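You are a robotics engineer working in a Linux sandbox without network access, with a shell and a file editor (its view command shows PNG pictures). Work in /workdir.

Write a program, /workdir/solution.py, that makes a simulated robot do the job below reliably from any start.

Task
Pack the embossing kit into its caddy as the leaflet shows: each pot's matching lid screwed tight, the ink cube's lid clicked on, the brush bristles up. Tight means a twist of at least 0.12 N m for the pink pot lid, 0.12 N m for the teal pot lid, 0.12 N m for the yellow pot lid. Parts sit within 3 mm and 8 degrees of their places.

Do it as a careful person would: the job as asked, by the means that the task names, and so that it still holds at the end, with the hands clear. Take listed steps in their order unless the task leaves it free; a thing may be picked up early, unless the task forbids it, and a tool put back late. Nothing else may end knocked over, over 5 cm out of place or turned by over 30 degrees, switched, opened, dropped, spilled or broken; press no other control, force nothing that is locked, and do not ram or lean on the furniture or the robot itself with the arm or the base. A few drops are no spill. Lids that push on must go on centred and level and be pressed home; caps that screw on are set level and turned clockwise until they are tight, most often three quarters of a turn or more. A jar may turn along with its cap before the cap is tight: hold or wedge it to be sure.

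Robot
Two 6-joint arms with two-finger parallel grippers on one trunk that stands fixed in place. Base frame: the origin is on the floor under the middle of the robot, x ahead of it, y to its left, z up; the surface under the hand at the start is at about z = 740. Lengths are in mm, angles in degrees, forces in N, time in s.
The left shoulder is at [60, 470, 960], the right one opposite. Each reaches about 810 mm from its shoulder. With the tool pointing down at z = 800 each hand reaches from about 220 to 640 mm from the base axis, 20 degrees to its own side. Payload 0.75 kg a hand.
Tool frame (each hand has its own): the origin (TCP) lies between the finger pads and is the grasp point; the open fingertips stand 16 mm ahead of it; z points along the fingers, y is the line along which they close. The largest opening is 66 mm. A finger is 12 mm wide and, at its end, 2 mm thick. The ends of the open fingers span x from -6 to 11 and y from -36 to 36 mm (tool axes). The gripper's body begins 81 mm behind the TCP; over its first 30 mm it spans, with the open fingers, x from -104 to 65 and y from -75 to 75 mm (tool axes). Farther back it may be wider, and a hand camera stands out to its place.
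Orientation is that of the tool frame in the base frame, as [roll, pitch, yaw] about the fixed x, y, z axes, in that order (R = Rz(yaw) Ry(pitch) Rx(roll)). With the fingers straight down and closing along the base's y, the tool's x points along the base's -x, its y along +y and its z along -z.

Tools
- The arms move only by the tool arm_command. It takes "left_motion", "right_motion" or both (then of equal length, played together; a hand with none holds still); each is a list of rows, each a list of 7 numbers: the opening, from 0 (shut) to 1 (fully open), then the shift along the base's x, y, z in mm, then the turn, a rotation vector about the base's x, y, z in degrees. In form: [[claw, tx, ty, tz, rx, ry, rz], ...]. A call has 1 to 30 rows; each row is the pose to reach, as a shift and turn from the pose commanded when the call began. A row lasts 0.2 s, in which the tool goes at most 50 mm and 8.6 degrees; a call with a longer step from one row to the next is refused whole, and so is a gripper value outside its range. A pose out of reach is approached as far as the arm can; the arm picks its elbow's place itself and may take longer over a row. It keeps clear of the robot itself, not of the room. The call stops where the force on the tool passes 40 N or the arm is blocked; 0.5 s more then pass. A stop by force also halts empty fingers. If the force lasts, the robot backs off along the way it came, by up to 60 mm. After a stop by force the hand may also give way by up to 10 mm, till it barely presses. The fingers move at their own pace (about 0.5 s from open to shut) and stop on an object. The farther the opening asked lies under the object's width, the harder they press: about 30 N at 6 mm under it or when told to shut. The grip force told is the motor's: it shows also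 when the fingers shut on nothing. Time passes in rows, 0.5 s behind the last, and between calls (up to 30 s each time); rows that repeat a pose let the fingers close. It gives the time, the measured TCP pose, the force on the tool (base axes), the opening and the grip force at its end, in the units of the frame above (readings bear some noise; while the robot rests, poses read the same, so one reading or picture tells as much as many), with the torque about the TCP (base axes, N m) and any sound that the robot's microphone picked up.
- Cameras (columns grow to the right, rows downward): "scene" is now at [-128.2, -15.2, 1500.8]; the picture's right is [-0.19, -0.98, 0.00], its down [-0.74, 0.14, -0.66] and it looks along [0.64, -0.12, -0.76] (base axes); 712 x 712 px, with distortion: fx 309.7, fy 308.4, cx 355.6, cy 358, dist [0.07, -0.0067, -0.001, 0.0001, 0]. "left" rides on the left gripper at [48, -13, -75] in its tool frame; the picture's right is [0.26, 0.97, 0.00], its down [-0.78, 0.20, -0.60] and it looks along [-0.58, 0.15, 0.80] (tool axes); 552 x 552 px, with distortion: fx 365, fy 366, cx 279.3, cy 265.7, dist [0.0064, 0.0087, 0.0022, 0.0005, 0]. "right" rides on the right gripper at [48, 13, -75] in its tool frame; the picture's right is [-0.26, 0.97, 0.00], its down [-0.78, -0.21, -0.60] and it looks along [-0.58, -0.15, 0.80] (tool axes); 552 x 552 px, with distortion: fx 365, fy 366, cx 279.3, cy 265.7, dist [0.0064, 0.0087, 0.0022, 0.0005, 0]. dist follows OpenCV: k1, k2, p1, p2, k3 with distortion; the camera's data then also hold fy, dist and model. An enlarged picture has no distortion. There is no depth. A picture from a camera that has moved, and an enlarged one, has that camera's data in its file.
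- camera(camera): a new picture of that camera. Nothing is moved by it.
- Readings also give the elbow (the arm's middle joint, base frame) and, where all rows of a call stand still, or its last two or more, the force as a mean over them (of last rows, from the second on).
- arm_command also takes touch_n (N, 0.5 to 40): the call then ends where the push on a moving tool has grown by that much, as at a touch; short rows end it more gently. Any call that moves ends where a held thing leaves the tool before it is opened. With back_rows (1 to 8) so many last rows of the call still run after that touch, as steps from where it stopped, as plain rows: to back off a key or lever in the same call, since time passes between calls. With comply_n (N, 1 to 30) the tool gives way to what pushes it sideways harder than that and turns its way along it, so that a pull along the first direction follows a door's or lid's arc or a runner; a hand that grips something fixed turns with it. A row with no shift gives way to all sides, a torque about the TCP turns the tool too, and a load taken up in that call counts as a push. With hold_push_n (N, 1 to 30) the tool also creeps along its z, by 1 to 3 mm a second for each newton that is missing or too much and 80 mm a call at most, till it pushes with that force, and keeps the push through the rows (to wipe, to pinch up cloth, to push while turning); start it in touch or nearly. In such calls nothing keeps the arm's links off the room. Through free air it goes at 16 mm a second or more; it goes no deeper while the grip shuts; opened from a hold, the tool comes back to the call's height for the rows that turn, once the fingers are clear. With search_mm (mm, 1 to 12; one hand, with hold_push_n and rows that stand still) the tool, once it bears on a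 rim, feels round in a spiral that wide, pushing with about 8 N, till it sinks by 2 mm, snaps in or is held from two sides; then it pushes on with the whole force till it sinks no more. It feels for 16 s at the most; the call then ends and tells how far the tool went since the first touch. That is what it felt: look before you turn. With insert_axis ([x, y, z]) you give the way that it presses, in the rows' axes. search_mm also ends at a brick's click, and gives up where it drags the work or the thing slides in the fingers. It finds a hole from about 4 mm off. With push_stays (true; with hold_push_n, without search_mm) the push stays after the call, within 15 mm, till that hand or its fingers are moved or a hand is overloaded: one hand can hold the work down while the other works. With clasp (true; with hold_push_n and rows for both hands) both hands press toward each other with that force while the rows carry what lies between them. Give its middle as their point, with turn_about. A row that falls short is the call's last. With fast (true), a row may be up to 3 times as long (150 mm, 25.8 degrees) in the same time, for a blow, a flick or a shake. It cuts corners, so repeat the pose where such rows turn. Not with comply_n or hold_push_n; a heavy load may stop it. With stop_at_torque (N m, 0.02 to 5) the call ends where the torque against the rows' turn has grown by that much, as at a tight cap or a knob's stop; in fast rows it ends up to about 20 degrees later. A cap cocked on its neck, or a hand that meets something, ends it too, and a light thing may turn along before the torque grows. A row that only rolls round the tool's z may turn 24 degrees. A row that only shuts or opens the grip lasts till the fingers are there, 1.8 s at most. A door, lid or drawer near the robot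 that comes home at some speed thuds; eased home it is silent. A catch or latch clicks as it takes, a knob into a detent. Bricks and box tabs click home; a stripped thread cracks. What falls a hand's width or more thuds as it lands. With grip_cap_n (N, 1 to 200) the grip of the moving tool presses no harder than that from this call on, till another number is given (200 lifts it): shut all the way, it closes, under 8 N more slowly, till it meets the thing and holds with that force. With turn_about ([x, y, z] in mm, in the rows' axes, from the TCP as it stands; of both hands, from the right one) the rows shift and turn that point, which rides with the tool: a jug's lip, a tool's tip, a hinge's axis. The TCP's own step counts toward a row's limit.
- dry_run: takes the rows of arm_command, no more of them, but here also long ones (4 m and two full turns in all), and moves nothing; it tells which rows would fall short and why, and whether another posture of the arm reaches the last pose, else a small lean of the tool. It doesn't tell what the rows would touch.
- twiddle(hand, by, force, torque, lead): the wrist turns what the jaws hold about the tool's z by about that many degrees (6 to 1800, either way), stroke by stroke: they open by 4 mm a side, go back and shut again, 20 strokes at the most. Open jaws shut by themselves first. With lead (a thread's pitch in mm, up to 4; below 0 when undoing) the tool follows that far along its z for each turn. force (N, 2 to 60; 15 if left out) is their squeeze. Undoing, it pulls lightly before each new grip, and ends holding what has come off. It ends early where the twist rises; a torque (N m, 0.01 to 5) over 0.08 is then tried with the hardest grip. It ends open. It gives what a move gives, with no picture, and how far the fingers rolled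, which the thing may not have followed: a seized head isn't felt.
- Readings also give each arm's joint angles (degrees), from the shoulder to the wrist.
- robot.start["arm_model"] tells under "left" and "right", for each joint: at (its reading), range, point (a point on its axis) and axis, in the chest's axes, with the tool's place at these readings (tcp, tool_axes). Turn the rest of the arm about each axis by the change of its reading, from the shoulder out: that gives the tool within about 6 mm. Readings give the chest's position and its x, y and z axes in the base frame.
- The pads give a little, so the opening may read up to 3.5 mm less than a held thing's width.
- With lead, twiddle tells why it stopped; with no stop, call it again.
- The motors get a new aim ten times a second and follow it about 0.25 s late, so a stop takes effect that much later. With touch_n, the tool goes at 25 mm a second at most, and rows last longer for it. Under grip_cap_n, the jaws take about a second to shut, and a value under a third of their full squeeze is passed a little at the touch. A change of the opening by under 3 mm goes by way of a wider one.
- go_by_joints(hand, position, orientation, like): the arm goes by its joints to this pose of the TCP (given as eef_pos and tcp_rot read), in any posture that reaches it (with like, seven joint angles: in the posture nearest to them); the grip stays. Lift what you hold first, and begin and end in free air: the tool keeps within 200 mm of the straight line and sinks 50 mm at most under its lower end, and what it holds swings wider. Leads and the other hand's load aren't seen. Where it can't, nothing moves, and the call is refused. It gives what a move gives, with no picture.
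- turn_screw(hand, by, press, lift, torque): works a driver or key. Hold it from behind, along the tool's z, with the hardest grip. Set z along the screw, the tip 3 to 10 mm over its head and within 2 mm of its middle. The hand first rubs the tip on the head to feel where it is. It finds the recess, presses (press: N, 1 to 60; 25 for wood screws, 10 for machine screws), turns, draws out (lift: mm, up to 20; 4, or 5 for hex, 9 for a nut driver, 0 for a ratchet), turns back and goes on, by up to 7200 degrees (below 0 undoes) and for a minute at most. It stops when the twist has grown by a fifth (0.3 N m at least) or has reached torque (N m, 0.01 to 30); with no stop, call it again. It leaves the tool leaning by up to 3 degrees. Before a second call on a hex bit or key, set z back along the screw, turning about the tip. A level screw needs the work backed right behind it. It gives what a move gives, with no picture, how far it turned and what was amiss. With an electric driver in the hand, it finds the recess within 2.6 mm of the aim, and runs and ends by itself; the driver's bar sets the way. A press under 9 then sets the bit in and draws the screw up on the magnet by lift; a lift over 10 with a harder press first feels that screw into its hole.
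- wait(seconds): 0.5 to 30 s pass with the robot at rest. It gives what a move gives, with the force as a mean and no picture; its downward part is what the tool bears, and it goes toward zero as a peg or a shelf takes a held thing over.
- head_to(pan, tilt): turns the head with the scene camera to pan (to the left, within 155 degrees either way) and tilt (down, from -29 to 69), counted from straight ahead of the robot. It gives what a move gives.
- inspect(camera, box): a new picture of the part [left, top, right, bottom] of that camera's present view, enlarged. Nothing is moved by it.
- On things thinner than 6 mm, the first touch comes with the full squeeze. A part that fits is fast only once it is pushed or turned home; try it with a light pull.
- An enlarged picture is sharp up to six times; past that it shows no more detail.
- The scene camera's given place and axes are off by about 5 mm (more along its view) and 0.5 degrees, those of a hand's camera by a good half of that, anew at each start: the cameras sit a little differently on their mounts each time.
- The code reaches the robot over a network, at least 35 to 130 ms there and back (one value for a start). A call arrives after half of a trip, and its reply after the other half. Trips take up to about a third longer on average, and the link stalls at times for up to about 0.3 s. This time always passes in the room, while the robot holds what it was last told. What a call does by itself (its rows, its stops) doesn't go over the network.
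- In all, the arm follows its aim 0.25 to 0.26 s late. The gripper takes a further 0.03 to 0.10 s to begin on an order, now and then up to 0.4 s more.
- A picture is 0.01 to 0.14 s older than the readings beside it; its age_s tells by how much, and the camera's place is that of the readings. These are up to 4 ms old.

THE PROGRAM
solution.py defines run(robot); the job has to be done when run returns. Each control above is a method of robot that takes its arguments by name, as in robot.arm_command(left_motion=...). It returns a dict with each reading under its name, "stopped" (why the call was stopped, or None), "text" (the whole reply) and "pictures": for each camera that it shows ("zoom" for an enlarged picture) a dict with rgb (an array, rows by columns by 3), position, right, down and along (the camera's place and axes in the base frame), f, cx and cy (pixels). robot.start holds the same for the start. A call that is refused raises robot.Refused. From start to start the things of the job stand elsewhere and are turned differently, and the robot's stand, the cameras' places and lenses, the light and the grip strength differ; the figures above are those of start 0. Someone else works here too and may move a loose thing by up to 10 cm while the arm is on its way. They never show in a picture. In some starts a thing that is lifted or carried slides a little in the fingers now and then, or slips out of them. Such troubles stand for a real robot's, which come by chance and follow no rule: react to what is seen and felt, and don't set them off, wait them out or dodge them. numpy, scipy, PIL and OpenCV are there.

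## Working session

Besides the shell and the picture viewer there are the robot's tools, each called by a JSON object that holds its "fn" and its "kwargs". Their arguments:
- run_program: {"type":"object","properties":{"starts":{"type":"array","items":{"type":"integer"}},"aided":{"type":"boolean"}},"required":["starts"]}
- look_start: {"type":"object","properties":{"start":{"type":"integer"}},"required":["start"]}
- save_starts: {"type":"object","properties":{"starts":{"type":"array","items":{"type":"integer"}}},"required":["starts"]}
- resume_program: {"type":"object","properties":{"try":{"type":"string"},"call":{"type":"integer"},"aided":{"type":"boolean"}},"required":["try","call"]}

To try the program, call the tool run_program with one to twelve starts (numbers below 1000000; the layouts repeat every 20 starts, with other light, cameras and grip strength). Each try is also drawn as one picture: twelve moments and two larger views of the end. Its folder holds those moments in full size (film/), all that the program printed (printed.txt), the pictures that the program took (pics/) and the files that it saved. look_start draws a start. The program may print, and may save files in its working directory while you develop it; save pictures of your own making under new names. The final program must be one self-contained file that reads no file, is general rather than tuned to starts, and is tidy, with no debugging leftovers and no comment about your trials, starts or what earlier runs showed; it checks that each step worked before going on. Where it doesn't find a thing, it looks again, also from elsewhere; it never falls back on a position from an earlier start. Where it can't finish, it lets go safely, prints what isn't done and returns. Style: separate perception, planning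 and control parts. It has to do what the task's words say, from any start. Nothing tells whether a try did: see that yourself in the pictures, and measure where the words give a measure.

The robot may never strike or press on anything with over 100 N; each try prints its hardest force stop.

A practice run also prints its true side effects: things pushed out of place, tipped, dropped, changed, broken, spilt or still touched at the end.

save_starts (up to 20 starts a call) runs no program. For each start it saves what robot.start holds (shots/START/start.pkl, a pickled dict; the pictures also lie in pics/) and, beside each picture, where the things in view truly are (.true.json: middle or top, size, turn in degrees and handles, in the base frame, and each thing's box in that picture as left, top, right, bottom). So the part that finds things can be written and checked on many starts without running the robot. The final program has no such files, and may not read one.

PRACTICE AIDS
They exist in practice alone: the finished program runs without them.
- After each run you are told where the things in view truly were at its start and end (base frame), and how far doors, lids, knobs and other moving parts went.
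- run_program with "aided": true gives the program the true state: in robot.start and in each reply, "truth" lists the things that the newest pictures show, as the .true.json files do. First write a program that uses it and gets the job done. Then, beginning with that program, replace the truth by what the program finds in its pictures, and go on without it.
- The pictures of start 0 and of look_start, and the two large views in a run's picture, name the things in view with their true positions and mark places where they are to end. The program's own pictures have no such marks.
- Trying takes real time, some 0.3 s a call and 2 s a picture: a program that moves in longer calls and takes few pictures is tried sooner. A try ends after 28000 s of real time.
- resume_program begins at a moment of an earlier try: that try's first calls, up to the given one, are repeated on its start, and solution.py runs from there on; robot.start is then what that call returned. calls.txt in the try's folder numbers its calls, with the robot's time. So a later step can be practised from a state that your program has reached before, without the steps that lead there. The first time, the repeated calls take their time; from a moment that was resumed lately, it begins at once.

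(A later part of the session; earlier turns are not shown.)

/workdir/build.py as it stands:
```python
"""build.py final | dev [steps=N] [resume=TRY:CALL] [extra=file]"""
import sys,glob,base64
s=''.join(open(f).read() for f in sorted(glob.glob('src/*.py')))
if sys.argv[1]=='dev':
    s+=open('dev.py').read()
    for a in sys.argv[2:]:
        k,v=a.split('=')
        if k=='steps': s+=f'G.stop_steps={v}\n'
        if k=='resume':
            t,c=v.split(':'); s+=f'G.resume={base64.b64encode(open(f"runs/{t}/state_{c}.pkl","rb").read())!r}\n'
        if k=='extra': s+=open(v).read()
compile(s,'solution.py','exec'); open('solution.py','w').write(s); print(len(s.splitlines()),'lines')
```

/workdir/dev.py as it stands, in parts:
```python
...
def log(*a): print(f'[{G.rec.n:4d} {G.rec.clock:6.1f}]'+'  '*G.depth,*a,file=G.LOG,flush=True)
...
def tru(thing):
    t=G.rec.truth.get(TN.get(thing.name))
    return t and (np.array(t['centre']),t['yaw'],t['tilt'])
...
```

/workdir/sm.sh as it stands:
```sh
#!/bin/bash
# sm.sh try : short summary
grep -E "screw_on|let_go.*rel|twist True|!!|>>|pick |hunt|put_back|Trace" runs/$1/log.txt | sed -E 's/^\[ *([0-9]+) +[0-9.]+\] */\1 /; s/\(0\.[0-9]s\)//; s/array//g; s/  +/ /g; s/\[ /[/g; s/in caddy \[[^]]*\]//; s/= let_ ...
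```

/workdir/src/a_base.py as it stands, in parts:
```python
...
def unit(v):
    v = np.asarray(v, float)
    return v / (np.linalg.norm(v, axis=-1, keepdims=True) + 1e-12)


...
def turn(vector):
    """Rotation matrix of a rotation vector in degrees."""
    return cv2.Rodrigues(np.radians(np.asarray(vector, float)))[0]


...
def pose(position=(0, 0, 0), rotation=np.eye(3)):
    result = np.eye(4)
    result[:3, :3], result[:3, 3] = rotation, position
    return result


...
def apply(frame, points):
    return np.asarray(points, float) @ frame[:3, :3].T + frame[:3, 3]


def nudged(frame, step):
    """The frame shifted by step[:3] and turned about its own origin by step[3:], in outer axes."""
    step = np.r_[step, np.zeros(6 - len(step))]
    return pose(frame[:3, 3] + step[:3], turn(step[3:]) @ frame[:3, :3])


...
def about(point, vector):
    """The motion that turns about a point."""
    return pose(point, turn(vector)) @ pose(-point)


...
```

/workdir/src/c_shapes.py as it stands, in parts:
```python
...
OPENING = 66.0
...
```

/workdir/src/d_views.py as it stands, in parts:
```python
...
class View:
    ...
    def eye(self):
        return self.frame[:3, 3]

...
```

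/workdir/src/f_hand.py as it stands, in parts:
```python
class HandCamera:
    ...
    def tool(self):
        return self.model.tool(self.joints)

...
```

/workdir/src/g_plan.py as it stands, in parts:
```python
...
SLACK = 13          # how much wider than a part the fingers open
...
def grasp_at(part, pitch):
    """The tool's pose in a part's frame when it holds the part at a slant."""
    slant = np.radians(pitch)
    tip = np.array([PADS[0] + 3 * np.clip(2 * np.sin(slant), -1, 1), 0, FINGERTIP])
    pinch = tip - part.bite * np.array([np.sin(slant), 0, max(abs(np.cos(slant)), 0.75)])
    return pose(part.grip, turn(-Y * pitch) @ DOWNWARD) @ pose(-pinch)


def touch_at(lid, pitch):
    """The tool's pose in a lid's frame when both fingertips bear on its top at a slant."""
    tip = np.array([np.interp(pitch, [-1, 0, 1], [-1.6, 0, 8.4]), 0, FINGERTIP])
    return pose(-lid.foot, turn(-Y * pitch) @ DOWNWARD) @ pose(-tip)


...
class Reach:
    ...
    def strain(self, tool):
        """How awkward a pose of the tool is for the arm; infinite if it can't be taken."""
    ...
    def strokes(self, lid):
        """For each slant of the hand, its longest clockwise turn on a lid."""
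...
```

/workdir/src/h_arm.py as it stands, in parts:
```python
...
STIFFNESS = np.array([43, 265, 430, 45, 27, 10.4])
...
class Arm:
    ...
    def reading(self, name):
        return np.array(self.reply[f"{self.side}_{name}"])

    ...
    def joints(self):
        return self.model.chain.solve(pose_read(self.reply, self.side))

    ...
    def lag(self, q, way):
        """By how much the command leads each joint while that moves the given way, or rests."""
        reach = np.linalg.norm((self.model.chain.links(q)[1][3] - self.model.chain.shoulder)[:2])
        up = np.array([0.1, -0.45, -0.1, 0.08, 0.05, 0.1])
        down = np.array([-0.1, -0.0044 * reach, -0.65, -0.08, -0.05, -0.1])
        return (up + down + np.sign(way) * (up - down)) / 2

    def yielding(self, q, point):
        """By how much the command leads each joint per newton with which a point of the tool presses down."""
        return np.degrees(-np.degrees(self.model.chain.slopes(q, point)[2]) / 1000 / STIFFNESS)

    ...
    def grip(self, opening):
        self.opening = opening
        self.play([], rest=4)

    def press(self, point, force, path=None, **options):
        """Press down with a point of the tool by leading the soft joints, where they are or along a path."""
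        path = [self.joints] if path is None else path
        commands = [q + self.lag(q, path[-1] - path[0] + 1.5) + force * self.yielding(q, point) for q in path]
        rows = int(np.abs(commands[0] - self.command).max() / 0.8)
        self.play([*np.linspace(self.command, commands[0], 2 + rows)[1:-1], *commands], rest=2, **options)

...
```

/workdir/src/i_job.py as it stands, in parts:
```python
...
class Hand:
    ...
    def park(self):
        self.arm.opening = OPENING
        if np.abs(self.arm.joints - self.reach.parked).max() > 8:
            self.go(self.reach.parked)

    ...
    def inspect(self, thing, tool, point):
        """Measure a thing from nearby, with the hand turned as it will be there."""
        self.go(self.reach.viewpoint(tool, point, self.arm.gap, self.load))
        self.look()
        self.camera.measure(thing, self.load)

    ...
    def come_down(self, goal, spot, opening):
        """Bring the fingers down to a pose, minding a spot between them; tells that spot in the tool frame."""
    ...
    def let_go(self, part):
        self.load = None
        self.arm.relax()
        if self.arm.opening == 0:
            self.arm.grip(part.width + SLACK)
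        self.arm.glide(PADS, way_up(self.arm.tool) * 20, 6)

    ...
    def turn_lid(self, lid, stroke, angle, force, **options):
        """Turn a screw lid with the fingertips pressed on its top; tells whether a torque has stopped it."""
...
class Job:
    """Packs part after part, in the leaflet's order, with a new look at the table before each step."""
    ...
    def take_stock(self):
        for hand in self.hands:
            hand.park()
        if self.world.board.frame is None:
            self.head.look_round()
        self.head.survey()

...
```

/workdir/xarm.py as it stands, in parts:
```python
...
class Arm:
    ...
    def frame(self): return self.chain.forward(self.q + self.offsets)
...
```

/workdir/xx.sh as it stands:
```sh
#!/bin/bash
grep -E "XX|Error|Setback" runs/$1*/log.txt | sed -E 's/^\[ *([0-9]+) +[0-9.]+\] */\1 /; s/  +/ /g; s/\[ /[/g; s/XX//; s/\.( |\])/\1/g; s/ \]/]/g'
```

```bash
cd /workdir && ./sm.sh 030_start8 | head -50; ./sm.sh 027_start13; cat rec.py
```

```text
58 pick left Hold(pink pot,left,pitch -20,cost 0.8)
92 pick left Hold(teal pot,left,pitch -40,cost 2.6)
129 pick left Hold(yellow pot,left,pitch 0,cost 0.0)
160 pick right Hold(yellow pot,right,pitch -10,cost 0.1)
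192 pick right Hold(pink lid,right,pitch -30,cost 1.5)
194 !! measure the pink lid is not where it was
198 pick right Hold(pink lid,right,pitch -30,cost 1.5)
224  (([531., 14., 805.]), 93.0, 0)  rel 188.0 turned 0 
231 screw_on left pink lid Stroke(left pitch -30 angle 45)
245  (([530., 15., 804.]), 44.0, 0)  rel 239.0 turned 0 
258  (([530., 15., 804.]), -6.0, 0)  rel 288.0 turned 40 
272  (([530., 15., 803.]), -53.0, 0)  rel 334.0 turned 80 
289  (([530., 16., 803.]), -105.0, 0)  rel 24.0 turned 120 
302  (([529., 16., 803.]), -155.0, 0)  rel 74.0 turned 160 
315  (([529., 16., 802.]), 155.0, 0)  rel 123.0 turned 200 
331  (([529., 17., 802.]), 104.0, 0)  rel 174.0 turned 240 
347  (([529., 16., 801.]), 54.0, 0)  rel 223.0 turned 280 
363  (([528., 16., 801.]), 14.0, 0)  rel 259.0 turned 320 
381  (([528., 17., 801.]), -8.0, 0)  rel 262.0 turned 360 
394  (([528., 17., 801.]), -30.0, 0)  rel 263.0 turned 400 
406  (([527., 17., 801.]), -62.0, 0)  rel 263.0 turned 440 
419  (([528., 17., 801.]), -89.0, 0)  rel 263.0 turned 480 
433  (([527., 20., 801.]), -111.0, 0)  rel 275.0 turned 520 
447  (([527., 20., 801.]), -126.0, 0)  rel 278.0 turned 520 
447 !! screw_on the pink lid does not feel tight
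452 screw_on left pink lid Stroke(left pitch -30 angle 50)
466  (([527., 20., 801.]), -143.0, 0)  rel 278.0 turned 520 
480  (([527., 20., 801.]), -161.0, 0)  rel 278.0 turned 520 
480 !! screw_on the pink lid does not feel tight
485 screw_on left pink lid Stroke(left pitch -30 angle 50)
499  (([527., 20., 801.]), -180.0, 0)  rel 278.0 turned 520 
512  (([526., 20., 801.]), 162.0, 0)  rel 278.0 turned 520 
512 !! screw_on the pink lid does not feel tight
517 screw_on left pink lid Stroke(left pitch -30 angle 50)
531  (([527., 20., 801.]), 146.0, 0)  rel 278.0 turned 520 
546  (([529., 20., 801.]), 131.0, 0)  rel 278.0 turned 520 
546 !! screw_on the pink lid does not feel tight
551 screw_on left pink lid Stroke(left pitch -30 angle 45)
566  (([529., 20., 801.]), 114.0, 0)  rel 278.0 turned 520 
579  (([529., 19., 801.]), 100.0, 0)  rel 278.0 turned 520 
579 !! screw_on the pink lid does not feel tight
584 screw_on left pink lid Stroke(left pitch -30 angle 45)
599  (([530., 18., 801.]), 80.0, 0)  rel 278.0 turned 520 
612  (([532., 18., 801.]), 61.0, 0)  rel 278.0 turned 520 
612 !! screw_on the pink lid does not feel tight
617 screw_on left pink lid Stroke(left pitch -30 angle 45)
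631  (([532., 18., 801.]), 47.0, 0)  rel 278.0 turned 520 
645  (([532., 18., 801.]), 25.0, 0)  rel 278.0 turned 520 
645 !! screw_on the pink lid does not feel tight
650 screw_on left pink lid Stroke(left pitch -30 angle 45)
56 pick left Hold(pink pot,left,pitch -10,cost 0.4)
93 pick left Hold(teal pot,left,pitch 0,cost 0.1)
133 pick left Hold(yellow pot,left,pitch 0,cost 0.0)
164 pick right Hold(pink lid,right,pitch -20,cost 0.9)
190  (([335., -76., 805.]), 57.0, 0)  rel 131.0 turned 0 
196 screw_on right pink lid Stroke(right pitch 0 angle 280)
212  (([334., -77., 802.]), 140.0, 0)  rel 42.0 turned 270 
231  (([334., -78., 801.]), -139.0, 0)  rel 222.0 turned 540 
245 >> ['stopped in row 8 (right hand): the torque grew by the amount asked; the commanded pose is now the measured one']
245 !! press stopped in row 8 (right hand): the torque grew by the amount asked; the commanded pose is now the measured one
248  (([334., -78., 801.]), -140.0, 0)  rel 221.0 turned 540 
253 pick right Hold(teal lid,right,pitch -20,cost 0.5)
280  (([367., -14., 805.]), 9.0, 0)  rel 144.0 turned 0 
287 screw_on right teal lid Stroke(right pitch 0 angle 280)
301  (([366., -15., 802.]), 94.0, 0)  rel 55.0 turned 270 
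315  (([366., -15., 801.]), 175.0, 0)  rel 233.0 turned 540 
327 >> ['stopped in row 8 (right hand): the torque grew by the amount asked; the commanded pose is now the measured one']
327 !! press stopped in row 8 (right hand): the torque grew by the amount asked; the commanded pose is now the measured one
330  (([366., -15., 801.]), 174.0, 0)  rel 232.0 turned 540 
335 pick right Hold(yellow lid,right,pitch 20,cost 1.0)
367  (([397., 48., 805.]), -69.0, 0)  rel 114.0 turned 0 
374 screw_on left yellow lid Stroke(left pitch 0 angle 280)
388  (([396., 50., 802.]), 23.0, 0)  rel 20.0 turned 270 
405  (([395., 50., 801.]), 151.0, 0)  rel 200.0 turned 540 
417 >> ['stopped in row 8 (left hand): the torque grew by the amount asked; the commanded pose is now the measured one']
417 !! press stopped in row 8 (left hand): the torque grew by the amount asked; the commanded pose is now the measured one
420  (([396., 50., 801.]), 150.0, 0)  rel 203.0 turned 540 
424 pick left Hold(ink cube,left,pitch 20,cost 1.9)
426 !! measure the ink cube is not where it was
430 pick left Hold(ink cube,left,pitch 20,cost 1.9)
441 !! put the hand has no room at the ink cube
467 pick left Hold(ink cube,left,pitch 20,cost 1.8)
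504 pick right Hold(ink cube lid,right,pitch 0,cost 0.2)
529  (([405., -73., 785.]), 153.0, 0)  rel 90.0 turned 0 
543 >> ['heard: snap']
545  (([405., -74., 784.]), 152.0, 0)  rel 91.0 turned 0 
549 pick right Hold(brush,right,pitch -20,cost 0.8)
585 put_back left
585 put_back right
import pickle,cv2,numpy as np,glob
class Pic(dict):
    def __getitem__(s,k):
        v=dict.__getitem__(s,k)
        if k=='rgb' and isinstance(v,str): return cv2.imread(v)[:,:,::-1]
        return v
def load(d):
    out=[]; f=open(f'runs/{d}/rec.pkl','rb')
    files=sorted(glob.glob(f'runs/{d}/pics/*.png'),key=lambda p:int(p.split('/')[-1].split('_')[0]))
    while True:
        try: n,kw,r=pickle.load(f)
        except Exception: return out
        for k,p in r['pictures'].items():
            if p['rgb'] is None:
                fn=next((x for x in files if x.endswith(f'_{k}.png')),None)
                if fn: files.remove(fn)
                r['pictures'][k]=Pic(p,rgb=fn)
            else: p['rgb']=cv2.imdecode(p['rgb'],1)[:,:,::-1]
        out.append((n,kw,r))
```

```bash
cd /workdir && ls runs/027_start13/ | tr '\n' ' '; cat > x/e5.py <<'E'
def xrun(job):
    lid=job.world.lids[0]; STIFFNESS[:]=(43,265,430,140,140,20)
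    job.take_stock()
    stroke=max((s for r in job.hand_of for s in r.strokes(lid)),key=lambda s:s.merit); hand=job.hand_of[stroke.reach]; arm=hand.arm
    r0=(tru(lid.under)[1]-tru(lid)[1])%360
    hand.turn_lid(lid,stroke,280,11); hand.turn_lid(lid,stroke,110,11)
    rel=lambda:360+(tru(lid.under)[1]-tru(lid)[1]-r0)%360
    def note(tag): log(f'XX {tag:8} rel {rel():.0f} lid {tru(lid)[1]} pot {tru(lid.under)[1]} tilt {tru(lid)[2]} q6 {arm.joints[5]:.1f} e {(arm.command-arm.joints).round(2)} F {arm.reading("ft_force")} M {arm.reading("moment")}')
    arm.opening=OPENING; hand.inspect(lid,stroke.start,lid.frame[:3,3])
    tips=hand.come_down(nudged(stroke.start,lid.frame[:3,3]),lid.frame[:3,3]-lid.foot,32)
    q=arm.joints; e6=np.eye(6)[5]; force=28
    arm.press(tips,force,[q]); note('press')
    def roll(by,rows,**k):
        a=arm.joints[5]-q[5]
        try: arm.press(tips,force,[q+e6*s for s in np.linspace(a,a+by,rows+1)[1:]],**k)
        except Setback as e: log('XX stop',str(e)[:60]); note('stopped'); arm.press(tips,force,[q+e6*(arm.joints[5]-q[5])])
    for T in (0.04,0.08,0.12):
        roll(416-rel(),6); roll(6,3); note('before'); roll(28,26,stop_at_torque=T); note(f'T {T}')
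    roll(412-rel(),8)
    for i in range(15): roll(3.5,2); note('step')
    arm.press(tips,0); hand.let_go(lid)
Job.run=xrun
E
python build.py dev resume=027_start13:190 extra=x/e5.py
```

```text
calls.txt film film.png fits.pkl log.txt pics printed.txt rec.pkl solution.py state_0.pkl state_126.pkl state_157.pkl state_190.pkl state_248.pkl state_280.pkl state_29.pkl state_330.pkl state_367.pkl state_420.pkl state_426.pkl state_441.pkl state_461.pkl state_497.pkl state_51.pkl state_529.pkl state_545.pkl state_578.pkl state_86.pkl 1949 lines
```

{"fn": "resume_program", "kwargs": {"try": "027_start13", "call": 190, "aided": true}}

```text
start 13: the program ran to its end; ended at 541 s after 79 calls; force stops 0; side effects: none; picture: runs/036_start13/film.png
truly, at the start (base frame, mm): kit caddy middle [392.0, -27.0, 760.0], turned 63.0 degrees; pink powder pot middle [340.0, 238.0, 773.0], turned 127.0 degrees; teal powder pot middle [540.0, 236.0, 773.0], turned -179.0 degrees; yellow powder pot middle [556.0, 323.0, 773.0], turned 79.0 degrees; mini ink cube middle [329.0, 176.0, 763.0], turned 87.0 degrees; dusting brush middle [455.0, -347.0, 803.0], turned 90.0 degrees; pink pot lid middle [540.0, -58.0, 755.0], turned 98.0 degrees; teal pot lid middle [599.0, -298.0, 753.0], turned 22.0 degrees; yellow pot lid middle [322.0, -259.0, 755.0], turned 35.0 degrees; ink cube lid middle [450.0, -261.0, 755.0], turned -169.0 degrees; embossing kit project board middle [438.0, -32.0, 744.0], turned -90.0 degrees; brush stand middle [455.0, -347.0, 760.0], turned -90.0 degrees
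truly, at the end (base frame, mm): kit caddy middle [394.0, -29.0, 760.0], turned 62.0 degrees; pink powder pot middle [334.0, -75.0, 780.0], turned 138.0 degrees; teal powder pot middle [367.0, -14.0, 780.0], turned 152.0 degrees; yellow powder pot middle [399.0, 48.0, 780.0], turned 45.0 degrees; mini ink cube middle [329.0, 176.0, 763.0], turned 87.0 degrees; dusting brush middle [455.0, -347.0, 803.0], turned 90.0 degrees; pink pot lid middle [334.0, -75.0, 801.0], turned -77.0 degrees; teal pot lid middle [599.0, -298.0, 753.0], turned 22.0 degrees; yellow pot lid middle [322.0, -259.0, 755.0], turned 35.0 degrees; ink cube lid middle [450.0, -261.0, 755.0], turned -169.0 degrees; embossing kit project board middle [438.0, -32.0, 744.0], turned -90.0 degrees; brush stand middle [455.0, -347.0, 760.0], turned -90.0 degrees; embossing kit leaflet middle [757.0, 59.0, 873.0], turned -80.0 degrees
calls 79 clock 541.4 cpu 3
```

```bash
cd /workdir && ./xx.sh 036
```

```text
48  press rel 394 lid 16.0 pot -179.0 tilt 1 q6 -139.4 e [0.11 2.4 0.79 0.1 0.14 0.14] F [6.2 5.5 26.5] M [0.19 -0.01 -0.02]
50  before rel 421 lid -12.0 pot 180.0 tilt 0 q6 -111.7 e [0.13 2.43 0.72 0.11 0.16 0.18] F [-3.8 -7 23.6] M [0.65 -0.38 0.03]
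51  stop stopped in row 25 (right hand): the torque grew by the amoun
51  stopped rel 436 lid -35.0 pot 172.0 tilt 0 q6 -88.7 e [0.08 2.36 0.83 0.05 0.1 -22.84] F [-3.7 -5.5 1.7] M [0.32 -0.3 0.02]
54  T 0.04 rel 443 lid -39.0 pot 175.0 tilt 0 q6 -89.4 e [0.25 2.36 0.8 0.08 0.16 0.85] F [5.2 7.1 26.1] M [0.09 -0.15 0.06]
56  before rel 427 lid -18.0 pot 180.0 tilt 1 q6 -110.4 e [0.23 2.4 0.78 0.13 0.21 0.45] F [1 0.6 27.5] M [0.2 -0.18 0.06]
57  T 0.08 rel 439 lid -45.0 pot 165.0 tilt 0 q6 -82.8 e [0.13 2.38 0.77 0.19 0.15 0.57] F [-0.6 -1.8 26.5] M [0.19 -0.24 0.08]
59  before rel 426 lid -29.0 pot 168.0 tilt 0 q6 -99.6 e [0.22 2.42 0.72 0.05 0.23 0.23] F [4.8 5.6 28.5] M [-0.03 0.09 -0.05]
60  T 0.12 rel 439 lid -56.0 pot 154.0 tilt 0 q6 -71.9 e [0.12 2.42 0.7 0.14 0.19 0.38] F [0.4 -1 26.7] M [0.13 -0.2 0.05]
62  step rel 419 lid -33.0 pot 157.0 tilt 0 q6 -94.9 e [0.07 2.4 0.77 0.31 0.13 0.3] F [3.7 5 27.9] M [0.06 -0.14 0.04]
63  step rel 422 lid -36.0 pot 157.0 tilt 0 q6 -91.8 e [0.12 2.44 0.68 0.18 0.22 0.51] F [3.5 5.2 28.3] M [0.07 -0.13 0.04]
64  step rel 425 lid -39.0 pot 157.0 tilt 0 q6 -88.8 e [0.11 2.42 0.71 0.18 0.17 0.59] F [-2 -3.8 26.1] M [0.32 -0.35 0.07]
65  step rel 428 lid -43.0 pot 156.0 tilt 0 q6 -85.5 e [0.12 2.42 0.68 0.17 0.23 0.31] F [5.4 7.9 29.4] M [-0.08 0.15 -0.02]
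66  step rel 429 lid -45.0 pot 155.0 tilt 0 q6 -82.7 e [0.13 2.41 0.72 0.07 0.16 0.76] F [-2.3 -3.5 26.1] M [0.35 -0.41 0.09]
67  step rel 432 lid -49.0 pot 154.0 tilt 0 q6 -79.6 e [0.13 2.41 0.72 0.08 0.1 0.5] F [3.5 3.1 28] M [-0.09 0.14 -0.04]
68  step rel 434 lid -52.0 pot 153.0 tilt 0 q6 -76.4 e [0.09 2.4 0.72 0.12 0.14 0.45] F [0.8 0.9 26.6] M [0.07 -0.11 0.03]
69  step rel 435 lid -55.0 pot 151.0 tilt 0 q6 -73.1 e [0.07 2.42 0.69 0.16 0.16 0.26] F [4.3 4.4 28.3] M [0 -0.1 0.07]
70  step rel 437 lid -58.0 pot 150.0 tilt 0 q6 -69.9 e [0.08 2.45 0.63 0.1 0.23 0.44] F [-0.4 -0.5 27.4] M [0.07 0.04 0.03]
71  step rel 438 lid -61.0 pot 148.0 tilt 0 q6 -66.7 e [0.05 2.44 0.66 0.17 0.21 0.34] F [0.1 -0.3 27.4] M [0.05 0.06 0]
72  step rel 439 lid -64.0 pot 146.0 tilt 0 q6 -63.6 e [0.06 2.4 0.73 0.09 0.12 0.55] F [0.4 0 27.6] M [0.01 0.04 0]
73  step rel 441 lid -67.0 pot 145.0 tilt 0 q6 -60.5 e [0.07 2.41 0.7 0.08 0.16 0.42] F [-0.6 -0.1 26.3] M [0.01 0.07 0]
74  step rel 442 lid -70.0 pot 143.0 tilt 0 q6 -57.4 e [0.06 2.44 0.65 0.08 0.21 0.59] F [0.2 -0.8 26.4] M [0.07 -0.02 0.04]
75  step rel 444 lid -74.0 pot 141.0 tilt 0 q6 -54.3 e [0.01 2.42 0.67 0.18 0.18 0.41] F [2 2 28.2] M [-0.09 0.11 0.03]
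76  step rel 445 lid -77.0 pot 139.0 tilt 0 q6 -51.0 e [-0.03 2.41 0.68 0.19 0.18 0.36] F [0.9 -0.6 27.1] M [0.05 0.09 0.04]
```

```bash
cd /workdir
cat > x/e6.py <<'E'
REL0={'pink lid':230,'teal lid':110,'yellow lid':152}
def jam_tools(lid,grasp,yaw,tilt,angle,n=6,m=6):
    c=lid.frame[:3,3]; start=pose(c,turn(-Z*yaw))@grasp
    axis=unit(np.cross(Z,start[:3,1])); piv=c-Z*35
    tip=lambda t:pose(Z*20*abs(np.sin(np.radians(t))))@about(piv,axis*t)
    a=[tip(t)@start for t in np.linspace(0,tilt,n+1)]
    b=[tip(tilt)@about(c,-Z*s)@start for s in np.linspace(0,angle,m+1)]
    d=[tip(t)@about(c,-Z*angle)@start for t in np.linspace(tilt,0,n+1)]
    return a,b,d
def xjam(job,lid,tilt=12,force=6,angle=24,K=(43,265,430,78,45,20),stop=None,sign=(1,-1)):
    STIFFNESS[:]=K; best=[]
    for r in job.hand_of:
        for pitch in range(-50,1,10):
            g=grasp_at(lid,pitch)
            for yaw in range(0,360,10):
                if r.strain(pose(lid.frame[:3,3],turn(-Z*yaw))@g)==np.inf: continue
                for sg in sign:
                    a,b,d=jam_tools(lid,g,yaw,tilt*sg,angle,1,2)
                    best.append((max(r.strain(t) for t in a+b+d),r,pitch,yaw,sg))
    cost,r,pitch,yaw,sg=min(best,key=lambda b:b[0]); hand=job.hand_of[r]; arm=hand.arm; g=grasp_at(lid,pitch)
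    for h in job.hands:
        if h is not hand: h.park()
    arm.opening=OPENING; hand.inspect(lid,jam_tools(lid,g,yaw,0,0)[0][0],lid.frame[:3,3])
    a,b,d=jam_tools(lid,g,yaw,tilt*sg,angle)
    pt=hand.come_down(a[0],apply(lid.frame,lid.grip),lid.width+SLACK); arm.grip(0)
    off=arm.joints-r.joints(a[0]); A,Bq,D=[np.array([r.joints(t) for t in p])+off for p in (a,b,d)]
    l0,p0=tru(lid)[1],tru(lid.under)[1]; r0=REL0[lid.name]; t0=apply(arm.tool,pt); a0=tru(lid)[0]; c0=tru(job.world.caddy)[0]
    rad=unit(np.r_[(t0-arm.model.chain.shoulder)[:2],0]); B=np.array([rad,np.cross(Z,rad),Z])
    log(f'XX {lid.name} {arm.side} pitch {pitch} cost {cost:.1f} sg {sg} tilt {tilt} force {force} q {A[0].round()} {A[-1].round()} {Bq[-1].round()}')
    def note(tag,q):
        log(f'XX   {tag:5} lid {(l0-tru(lid)[1]+20)%360-20:.0f} pot {(p0-tru(lid.under)[1]+20)%360-20:.0f} rel {360+(tru(lid.under)[1]-tru(lid)[1]-r0)%360:.0f} tilt {tru(lid)[2]} at {(B@(tru(lid)[0]-a0)).round()} cad {(B@(tru(job.world.caddy)[0]-c0)).round()} {tru(job.world.caddy)[2]} tip {(B@(apply(arm.tool,pt)-t0)).round(1)} ylev {np.degrees(arm.tool[2,1]):.1f} gap {arm.gap} F {(B@arm.reading("ft_force")).round()} M {(B@arm.reading("moment")).round(2)}')
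    def play(P,i,j,**k): arm.play([q+arm.lag(q,P[-1]-P[0]+1.5)+force*arm.yielding(q,pt) for q in P[i+1:j+1]],rest=0,**k)
    note('grip',A[0])
    try:
        arm.press(pt,force,A[:1]); note('press',A[0])
        for i in (0,2,4): play(A,i,i+2); note('tilt',A[i+2])
        if stop: play(Bq,0,6,stop_at_torque=stop); note('turn',Bq[-1])
        else:
            for i in (0,2,4): play(Bq,i,i+2); note('turn',Bq[i+2])
        play(D,0,6); note('back',D[-1])
    except Setback as e: log('XX   stop',str(e)[:80])
    arm.press(pt,0); note('eased',D[-1])
    hand.let_go(lid); note('off',D[-1])
E
cp x/e6.py x/e6a.py; cat >> x/e6a.py <<'E'
def xrun(self):
    P,T,Yl=self.world.lids
    xjam(self,T,tilt=12,force=6)
    xjam(self,Yl,tilt=15,force=6)
    xjam(self,P,tilt=13,force=10)
Job.run=xrun
E
python build.py dev resume=031_start59:842 extra=x/e6a.py
```

```text
1976 lines
```

{"fn": "resume_program", "kwargs": {"try": "031_start59", "call": 842, "aided": true}}

```text
start 59: the program ran to its end; ended at 1505 s after 63 calls; force stops 0; side effects: none; picture: runs/037_start59/film.png
truly, at the start (base frame, mm): kit caddy middle [527.0, -69.0, 760.0], turned -87.0 degrees; pink powder pot middle [410.0, -51.0, 773.0], turned 33.0 degrees; teal powder pot middle [435.0, 172.0, 773.0], turned -91.0 degrees; yellow powder pot middle [589.0, 118.0, 773.0], turned 114.0 degrees; mini ink cube middle [374.0, 40.0, 763.0], turned -114.0 degrees; dusting brush middle [526.0, -384.0, 803.0], turned 93.0 degrees; pink pot lid middle [388.0, -258.0, 755.0], turned 42.0 degrees; teal pot lid middle [590.0, -242.0, 755.0], turned -175.0 degrees; yellow pot lid middle [654.0, -330.0, 755.0], turned -104.0 degrees; ink cube lid middle [460.0, -249.0, 755.0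], turned 102.0 degrees; brush stand middle [526.0, -384.0, 760.0], turned -87.0 degrees; embossing kit project board middle [495.0, -70.0, 744.0], turned -87.0 degrees
truly, at the end (base frame, mm): kit caddy middle [520.0, -69.0, 760.0], turned -88.0 degrees; pink powder pot middle [549.0, 1.0, 780.0], turned -67.0 degrees; teal powder pot middle [552.0, -68.0, 780.0], turned -95.0 degrees; yellow powder pot middle [554.0, -138.0, 780.0], turned 4.0 degrees; mini ink cube middle [373.0, 40.0, 763.0], turned -114.0 degrees; dusting brush middle [525.0, -384.0, 803.0], turned 93.0 degrees; pink pot lid middle [549.0, 1.0, 801.0], turned -20.0 degrees; teal pot lid middle [552.0, -68.0, 801.0], turned 74.0 degrees; yellow pot lid middle [554.0, -138.0, 801.0], turned 127.0 degrees; ink cube lid middle [459.0, -249.0, 755.0], turned 102.0 degrees; embossing kit project board middle [494.0, -70.0, 744.0], turned -87.0 degrees; embossing kit leaflet middle [809.0, -160.0, 873.0], turned -85.0 degrees; brush stand middle [525.0, -384.0, 760.0], turned -87.0 degrees
calls 63 clock 1504.9 cpu 1
```

```bash
cd /workdir && ./xx.sh 037
```

```text
9  teal lid right pitch -30 cost 1.0 sg 1 tilt 12 force 6 q [43 53 60 -20 47 -133] [39 48 70 -7 34 -140] [42 54 56 -17 52 -110]
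9  grip lid 0 pot 0 rel 441 tilt 0 at [0 0 0] cad [0 0 0] 0 tip [0 0 0] ylev -0.3 gap 41.8 F [11 1 6] M [0.01 0.3 -0.11]
10  press lid 0 pot 0 rel 441 tilt 0 at [0 0 0] cad [0 0 0] 0 tip [-0.1 -0.2 0.1] ylev -0.2 gap 41.8 F [-4 -1 10] M [-0.09 -0.44 0.17]
11  tilt lid 0 pot 0 rel 441 tilt 3 at [-3 -3 1] cad [0 0 0] 0 tip [-2.2 -2.2 1] ylev -3.8 gap 41.8 F [20 2 1] M [-0.24 0.17 -0.03]
12  tilt lid 0 pot 0 rel 441 tilt 7 at [-4 -5 2] cad [0 0 0] 0 tip [-3.7 -4.2 1.9] ylev -7.7 gap 41.8 F [22 1 -0] M [-0.21 0.16 -0.04]
13  tilt lid 0 pot 0 rel 441 tilt 11 at [-6 -7 3] cad [-1 -1 0] 0 tip [-5.2 -6 2.6] ylev -11.6 gap 41.8 F [21 1 0] M [-0.27 0.17 0.01]
14  turn lid 8 pot 7 rel 442 tilt 12 at [-6 -8 3] cad [-2 -1 0] 0 tip [-5.9 -6.5 3] ylev -11.8 gap 41.8 F [-15 -2 8] M [-0.04 -0.34 0.15]
15  turn lid 16 pot 16 rel 441 tilt 11 at [-6 -8 3] cad [-2 -1 0] 0 tip [-5.8 -6.1 3] ylev -11.4 gap 41.8 F [-17 -1 8] M [-0.03 -0.29 0.19]
16  turn lid 24 pot 23 rel 442 tilt 11 at [-6 -7 2] cad [-2 -1 0] 0 tip [-5 -6 3.1] ylev -10.5 gap 41.8 F [-21 -1 10] M [-0.02 -0.19 0.29]
17  back lid 24 pot 24 rel 441 tilt 0 at [-1 -0 0] cad [-1 -0 0] 0 tip [-0.7 0.2 0] ylev -0.3 gap 41.8 F [-27 -2 10] M [0.12 -0.17 0.13]
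18  eased lid 24 pot 24 rel 441 tilt 0 at [-1 -0 0] cad [-1 -0 0] 0 tip [-0.9 0.2 0.1] ylev -0.2 gap 41.8 F [-14 -2 5] M [0.06 -0.15 0.06]
21  off lid 24 pot 24 rel 441 tilt 0 at [-2 -1 0] cad [-1 -0 0] 0 tip [-2.6 -0.3 13.9] ylev -0.0 gap 56.7 F [6 1 -6] M [0.03 -0.3 0.12]
29  yellow lid right pitch -20 cost 0.7 sg 1 tilt 15 force 6 q [37 51 59 -14 61 -125] [33 43 76 -2 40 -131] [35 47 66 -7 53 -103]
29  grip lid 0 pot 0 rel 444 tilt 1 at [0 0 0] cad [0 0 0] 0 tip [0 0 0] ylev -0.4 gap 41.3 F [3 1 6] M [0.08 0.22 -0.1]
30  press lid 0 pot 0 rel 444 tilt 1 at [0 0 0] cad [0 0 0] 0 tip [-0.1 -0.1 0.1] ylev -0.4 gap 41.3 F [1 0 9] M [0.08 -0.13 0.02]
31  tilt lid 0 pot 0 rel 444 tilt 4 at [-3 -3 1] cad [0 0 0] 0 tip [-3.3 -2.8 0.4] ylev -5.2 gap 41.3 F [19 2 2] M [-0.2 0.18 0.01]
32  tilt lid 0 pot 0 rel 444 tilt 9 at [-6 -5 2] cad [0 0 0] 0 tip [-5.3 -4.4 1.8] ylev -9.8 gap 41.3 F [20 2 1] M [-0.17 0.18 0.03]
33  tilt lid -1 pot 1 rel 442 tilt 13 at [-7 -6 3] cad [0 0 0] 0 tip [-7.3 -6.8 2.4] ylev -14.4 gap 41.3 F [20 1 2] M [-0.23 0.29 0.01]
34  turn lid 6 pot 8 rel 442 tilt 14 at [-9 -7 3] cad [-1 -0 0] 0 tip [-8.4 -7.1 2.7] ylev -14.9 gap 41.3 F [-14 -1 6] M [0.01 -0.36 0.15]
35  turn lid 14 pot 15 rel 443 tilt 13 at [-8 -7 3] cad [-1 -0 0] 0 tip [-7.9 -7.2 2.7] ylev -14.2 gap 41.3 F [-15 -1 5] M [-0.01 -0.35 0.22]
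36  turn lid 22 pot 23 rel 443 tilt 13 at [-8 -7 3] cad [-1 -0 0] 0 tip [-7.8 -7.2 2.7] ylev -13.5 gap 41.3 F [-16 -0 6] M [-0.08 -0.25 0.2]
37  back lid 24 pot 23 rel 445 tilt 1 at [-1 -0 0] cad [-1 -0 0] 0 tip [-0.9 -0.4 -0.1] ylev -0.8 gap 41.3 F [-24 -2 9] M [0.15 -0.35 0.12]
38  eased lid 24 pot 24 rel 444 tilt 1 at [-1 -0 0] cad [-1 -0 0] 0 tip [-1 -0.4 -0.1] ylev -0.6 gap 41.3 F [12 1 8] M [0.04 0.27 -0.06]
41  off lid 24 pot 24 rel 444 tilt 0 at [-1 -0 0] cad [-1 -1 0] 0 tip [-1.2 0.2 16.6] ylev -1.1 gap 56.0 F [24 2 -3] M [-0.11 0.3 -0.14]
51  pink lid left pitch -30 cost 2.5 sg 1 tilt 13 force 10 q [-40 59 48 -16 46 -155] [-45 55 56 4 38 -167] [-41 60 44 -13 52 -131]
51  grip lid 0 pot 0 rel 440 tilt 0 at [0 0 0] cad [0 0 0] 0 tip [0 0 0] ylev 0.3 gap 41.6 F [-12 -1 3] M [0.1 -0.03 0.05]
52  press lid 0 pot 0 rel 440 tilt 0 at [-1 0 0] cad [0 0 0] 0 tip [-1.2 0.2 -0.5] ylev 0.3 gap 41.6 F [9 0 12] M [0.04 -0.38 0.06]
53  tilt lid 0 pot 0 rel 440 tilt 4 at [-3 -1 1] cad [0 0 0] 0 tip [-2.7 -1.1 0.7] ylev -3.4 gap 41.6 F [26 2 4] M [-0.17 0.18 -0.03]
54  tilt lid 0 pot 0 rel 440 tilt 8 at [-4 -3 2] cad [0 0 0] 0 tip [-4.1 -2.6 1.6] ylev -7.7 gap 41.7 F [25 1 3] M [-0.15 0.14 -0.02]
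55  tilt lid 0 pot 0 rel 440 tilt 13 at [-5 -6 3] cad [-1 1 0] 0 tip [-4.6 -4.9 2.6] ylev -12.3 gap 41.7 F [23 1 4] M [-0.19 0.24 -0.06]
56  turn lid 7 pot 7 rel 440 tilt 12 at [-5 -5 3] cad [-1 1 0] 0 tip [-4.6 -4.2 2.2] ylev -11.7 gap 41.7 F [-18 -0 11] M [0.01 -0.4 0.17]
57  turn lid 15 pot 13 rel 442 tilt 11 at [-5 -5 2] cad [-1 1 0] 0 tip [-4.5 -3.5 2.3] ylev -11.2 gap 41.7 F [-15 0 10] M [0.05 -0.5 0.18]
58  turn lid 24 pot 21 rel 443 tilt 11 at [-6 -4 2] cad [-1 1 0] 0 tip [-4.8 -2.6 2.3] ylev -10.7 gap 41.7 F [-19 -0 10] M [0.08 -0.42 0.16]
59  back lid 23 pot 20 rel 443 tilt 2 at [-2 2 0] cad [-1 1 0] 0 tip [-2.2 3 -0.3] ylev 0.2 gap 41.7 F [-19 -3 10] M [0.32 -0.42 0.15]
60  eased lid 23 pot 20 rel 443 tilt 1 at [-1 1 0] cad [-1 1 0] 0 tip [-0.9 2.2 -0.8] ylev 0.2 gap 41.7 F [25 3 6] M [0 0.25 -0.11]
63  off lid 23 pot 20 rel 443 tilt 0 at [-1 1 0] cad [-1 1 0] 0 tip [-1.7 2.8 14.4] ylev 0.2 gap 55.4 F [23 2 -6] M [-0.02 -0.28 0.13]
```

```bash
cd /workdir
cat > x/e7.py <<'E'
from scipy.optimize import brentq
REL0={'pink lid':230,'teal lid':110,'yellow lid':152}
def cone(r,lid,pitch,y0,y1,rows,open3=0.0):
    c=lid.frame[:3,3]; rad=c-r.model.chain.shoulder; b=np.degrees(np.arctan2(rad[1],rad[0]))
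    tool=lambda yaw,p:pose(c,turn(Z*(b+yaw)))@touch_at(lid,p)
    q3=r.model.joints(tool(0,pitch))[2]
    return [tool(y,brentq(lambda p:r.model.joints(tool(y,p))[2]-q3-open3*(y-y1)/(y0-y1),-60,-1.5)) for y in np.linspace(y0,y1,rows+1)]
def xcone(job,lid,force=20,apart=32,y0=40,y1=5,parts=1,K=(43,265,227,50,37,10.4),rows=6,stop=None,open3=0.0):
    STIFFNESS[:]=K; best=[]
    for r in job.hand_of:
        for pitch in range(-45,-5,5):
            try: T=cone(r,lid,pitch,y0,y1,2)
            except ValueError: continue
            best.append((max(r.strain(t) for t in T),r,pitch))
    cost,r,pitch=min(best,key=lambda b:b[0]); hand=job.hand_of[r]; arm=hand.arm
    for h in job.hands:
        if h is not hand: h.park()
    arm.opening=OPENING; hand.inspect(lid,cone(r,lid,pitch,y0,y1,rows)[0],lid.frame[:3,3])
    T=cone(r,lid,pitch,y0,y1,rows,open3)
    tips=hand.come_down(T[0],lid.frame[:3,3]-lid.foot,apart)
    path=np.array([r.joints(t) for t in T]); path=path-path[0]+arm.joints
    l0,p0=tru(lid)[1],tru(lid.under)[1]; r0=REL0[lid.name]; t0=apply(arm.tool,tips); a0=tru(lid)[0]; c0=tru(job.world.caddy)[0]
    rad=unit(np.r_[(t0-arm.model.chain.shoulder)[:2],0]); B=np.array([rad,np.cross(Z,rad),Z])
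    log(f'XX {lid.name} {arm.side} pitch {pitch} cost {cost:.1f} force {force} apart {apart} K {K} q {path[0].round()} {path[-1].round()}')
    def note(tag,q):
        log(f'XX   {tag:5} lid {(l0-tru(lid)[1]+20)%360-20:.0f} pot {(p0-tru(lid.under)[1]+20)%360-20:.0f} rel {360+(tru(lid.under)[1]-tru(lid)[1]-r0)%360:.0f} tilt {tru(lid)[2]} at {(B@(tru(lid)[0]-a0))[:2].round()} cad {(B@(tru(job.world.caddy)[0]-c0))[:2].round()} tip {(B@(apply(arm.tool,tips)-t0)).round(1)} ylev {np.degrees(arm.tool[2,1]):.1f} dq {(arm.joints-q).round(1)} F {(B@arm.reading("ft_force")).round()} M {(B@arm.reading("moment")).round(2)}')
    way=path[-1]-path[0]; way[1:3]=1
    cmd=[q+arm.lag(q,way)+force*arm.yielding(q,tips) for q in path]
    try:
        arm.press(tips,force,path[:1]); note('press',path[0]); n=rows//parts
        for i in range(0,rows,n):
            arm.play(cmd[i+1:i+n+1],rest=1,**({'stop_at_torque':stop} if stop else {})); note(f'{i+n}',path[i+n])
    except Setback as e: log('XX   stop',str(e)[:80])
    arm.press(tips,0,[min(path,key=lambda q:np.linalg.norm(q-arm.joints))]); note('eased',path[-1])
    hand.let_go(lid)
E
cp x/e7.py x/e7a.py; cat >> x/e7a.py <<'E'
def xrun(self):
    P,T,Yl=self.world.lids
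    xcone(self,T,force=18,parts=3)
    xcone(self,T,force=24,parts=1)
    xcone(self,P,force=20,parts=1)
    xcone(self,P,force=25,parts=1,stop=0.125)
    xcone(self,Yl,force=24,parts=1,open3=1.0)
    xcone(self,Yl,force=24,parts=1,open3=1.0,stop=0.125)
Job.run=xrun
E
python build.py dev resume=031_start59:842 extra=x/e7a.py
```

```text
1971 lines
```

{"fn": "resume_program", "kwargs": {"try": "031_start59", "call": 842, "aided": true}}

```text
start 59: the program ran to its end; ended at 1421 s after 3 calls; force stops 0; side effects: none; picture: runs/038_start59/film.png
truly, at the start (base frame, mm): kit caddy middle [527.0, -69.0, 760.0], turned -87.0 degrees; pink powder pot middle [410.0, -51.0, 773.0], turned 33.0 degrees; teal powder pot middle [435.0, 172.0, 773.0], turned -91.0 degrees; yellow powder pot middle [589.0, 118.0, 773.0], turned 114.0 degrees; mini ink cube middle [374.0, 40.0, 763.0], turned -114.0 degrees; dusting brush middle [526.0, -384.0, 803.0], turned 93.0 degrees; pink pot lid middle [388.0, -258.0, 755.0], turned 42.0 degrees; teal pot lid middle [590.0, -242.0, 755.0], turned -175.0 degrees; yellow pot lid middle [654.0, -330.0, 755.0], turned -104.0 degrees; ink cube lid middle [460.0, -249.0, 755.0], turned 102.0 degrees; brush stand middle [526.0, -384.0, 760.0], turned -87.0 degrees; embossing kit project board middle [495.0, -70.0, 744.0], turned -87.0 degrees
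truly, at the end (base frame, mm): kit caddy middle [522.0, -68.0, 760.0], turned -88.0 degrees; pink powder pot middle [551.0, 2.0, 780.0], turned -47.0 degrees; teal powder pot middle [553.0, -67.0, 780.0], turned -70.0 degrees; yellow powder pot middle [556.0, -137.0, 780.0], turned 26.0 degrees; mini ink cube middle [373.0, 40.0, 763.0], turned -114.0 degrees; dusting brush middle [525.0, -384.0, 803.0], turned 93.0 degrees; pink pot lid middle [551.0, 2.0, 801.0], turned 4.0 degrees; teal pot lid middle [553.0, -67.0, 801.0], turned 99.0 degrees; yellow pot lid middle [556.0, -137.0, 801.0], turned 151.0 degrees; ink cube lid middle [459.0, -249.0, 755.0], turned 102.0 degrees; embossing kit project board middle [494.0, -70.0, 744.0], turned -87.0 degrees; brush stand middle [525.0, -384.0, 760.0], turned -87.0 degrees
rts=3)
    ~~~~~^^^^^^^^^^^^^^^^^^^^^^^^^
  File "solution.py", line 1945, in xcone
    arm.opening=OPENING; hand.inspect(lid,cone(r,lid,pitch,y0,y1,rows)[0],lid.frame[:3,3])
                         ~~~~~~~~~~~~^^^^^^^^^^^^^^^^^^^^^^^^^^^^^^^^^^^^^^^^^^^^^^^^^^^^^
  File "solution.py", line 1546, in inspect
    self.camera.measure(thing, self.load)
    ~~~~~~~~~~~~~~~~~~~^^^^^^^^^^^^^^^^^^
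  File "solution.py", line 1908, in g
    return f(self,*a)
  File "solution.py", line 1858, in g
    try: r=f(self,*a,**k)
           ~^^^^^^^^^^^^^
  File "solution.py", line 1041, in measure
    raise Setback(f"the {thing.name} is not where it was")
<run_path>.Setback: the teal lid is not where it was

calls 3 clock 1421.3 cpu 1
```

```bash
cd /workdir && cat runs/038_start59/log.txt | head -8 | cut -c1-220; ls runs/038_start59/pics; cat src/f_hand.py
```

```text
[   1 1414.9]   = go right q [  0. -30. 126.   0.  84.   0.] miss [ 0.03  0.22 -0.24 -0.2   0.03  0.35] (0.0s)
[   2 1421.3]   = go left q [-38.  69.  24. -39. 121. -44.] miss [ 0.07 -0.38  0.63  0.21 -0.55 -0.04] (0.0s)
[   3 1421.3]   !! measure the teal lid is not where it was
[   3 1421.3] Traceback (most recent call last):
  File "solution.py", line 1923, in run
    G.job.run()
    ~~~~~~~~~^^
  File "solution.py", line 1965, in xrun
902_left.json
902_left.png


class HandCamera:
    """Measures the things near a hand, and by the caddy and the fingers where that hand truly is."""

    def __init__(self, robot, world, model):
        self.robot, self.world, self.model = robot, world, model
        self.gains, self.sightings = [], []
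        self.view = self.joints = self.gap = None

    @property
    def tool(self):
        return self.model.tool(self.joints)

    def look(self, gap):
        side = self.model.side
        picture = self.robot.camera(camera=side)["pictures"][side]
        self.joints, self.gap = self.model.chain.solve(pose_of_camera(picture) @ inverse(self.model.mount)), gap
        self.view = View(picture, self.model.camera(self.joints), np.median(self.gains or [np.ones(3)], 0))

    def clear_view(self, *clouds):
        """The last view without the fingers and without other clouds of points in the tool frame."""
        fingers = [finger_corners(self.gap, side, 70) for side in (1, -1)]
        return self.view.without([apply(self.tool, points) for points in (*fingers, *clouds)], 3)

    def measure(self, thing, load=None):
        """Bring the pose of a thing in the last view up to date."""
        world, view = self.world, self.clear_view(*([load.cage] if load else []))
        seated = thing in world.parts and world.sits(thing)
        if seated or thing is world.caddy:
            start, others = levelled(thing.frame), world.besides(thing, world.board)
            freedom = spread_of([5, 5, 0.2 if seated and not thing.under else 1], [0.2, 0.2, 2])
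            fit = max((fit_thing(view, thing, start, others, 8, freedom, width=width) for width in (4, 10)),
                      key=lambda fit: fit.support)
        else:
            fit = best_fit(world, view, thing, [thing.frame], 10)
        if fit.support < 0.45 or fit.likeness < 0:
            raise Setback(f"the {thing.name} is not where it was")
        if seated:
            world.move(world.caddy, nudged(world.caddy.frame, step_between(world.place_of(thing), fit.frame)[:2]))
        world.move(thing, fit.frame)

    def grasp_on(self, load):
        """The tool's pose in the frame of the part that it holds, as the last view shows it."""
        view, expected = self.clear_view().placed(inverse(self.tool) @ self.view.frame), inverse(load.grasp)
        pivoted = [about(PADS, Y * angle) @ expected for angle in range(-32, 33, 4)]
        fits = [fit_thing(view, load.part, expected, [], 1, BETWEEN_FINGERS, width=2),
                fit_thing(view, load.part, expected, [], 8, BETWEEN_FINGERS, pivoted, width=4),
                *(fit_thing(view, load.part, start, [], 8, BETWEEN_FINGERS) for start in pivoted[2::3])]
        fit = max(fits, key=lambda fit: fit.support - np.sqrt(np.linalg.norm(step_between(expected, fit.frame))) / 20)
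        if fit.support < 0.4:
            raise Setback(f"the {load.part.name} is not to be made out in the hand")
        return inverse(fuse(fit.frame, fit.spread, squared_up(fit.frame, load.part), BETWEEN_FINGERS))

    def calibrate(self):
        """Improve the arm's model by the fingers and the caddy in the last view; tells whether both were seen."""
        view, caddy = self.view, self.world.caddy
        edges = finger_edges(self.gap, apply(inverse(self.tool), view.eye))
        fingers = fit_edges(view, lambda _: edges, best_shifted(view, [self.tool], edges, 36), self.tool,
                            spread_of(5, 0.05), 6)
        if fingers.support < 0.5:
            return False
        self.learn(fingers.frame, fingers.spread + spread_of(0.2, 20), self.model.tool)
        rolls = [nudged(caddy.frame, np.r_[0, 0, 0, roll * view.frame[:3, 2]]) for roll in (-10, -5, 5, 10)]
        seen = fit_thing(self.clear_view(), caddy, caddy.frame, self.world.besides(caddy, self.world.board), 50,
                         spread_of(40, 10), rolls)
        if seen.support < 0.7:
            return False
        self.learn(seen.frame, seen.spread, lambda _: caddy.frame)
        self.gains.append(balance_on_board(self.clear_view(), self.world))
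        return True

    def learn(self, seen, spread, truth):
        """Fit the model's errors to all sightings, with one more of a frame whose true pose is known."""
        model = self.model
        weights = np.linalg.inv(np.linalg.cholesky(spread))
        self.sightings.append((self.joints, inverse(self.view.frame) @ seen, weights, truth))

        def misfit(errors):
            model.errors = errors * model.ERROR_SIZES
            return np.r_[errors, self.misses().ravel()]

        misfit(least_squares(misfit, model.errors / model.ERROR_SIZES, loss="soft_l1", f_scale=3, max_nfev=40).x)
        self.view = self.view.placed(model.camera(self.joints))

    def misses(self):
        """How far each sighting is from what the model makes of it, in standard deviations."""
        return np.array([weights @ step_between(self.model.camera(q) @ seen, truth(q))
                         for q, seen, weights, truth in self.sightings])


PADS = np.array([3.4, 0, 10])
BETWEEN_FINGERS = spread_of([6, 0.5, 6], [1, 12, 1])


def squared_up(frame, part):
    """The pose in the tool frame that a part takes when the fingers close on it."""
    across = max([*frame[:3, :2].T, *-frame[:3, :2].T], key=lambda axis: axis[1])
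    if part.round:
        across = unit(Y - frame[1, 2] * frame[:3, 2])
    return nudged(frame, np.r_[-frame[1, 3] * Y, np.degrees(np.cross(across, Y))])
```

```bash
cd /workdir && sed -i 's/turn(Z\*(b+yaw))/turn(Z*(b+180+yaw))/' x/e7.py x/e7a.py && sed -i 's/hand=job.hand_of\[r\]; arm=hand.arm$/hand=job.hand_of[r]; arm=hand.arm; assert cost<9/' x/e7.py x/e7a.py && python build.py dev resume=031_start59:842 extra=x/e7a.py
```

```text
1971 lines
```

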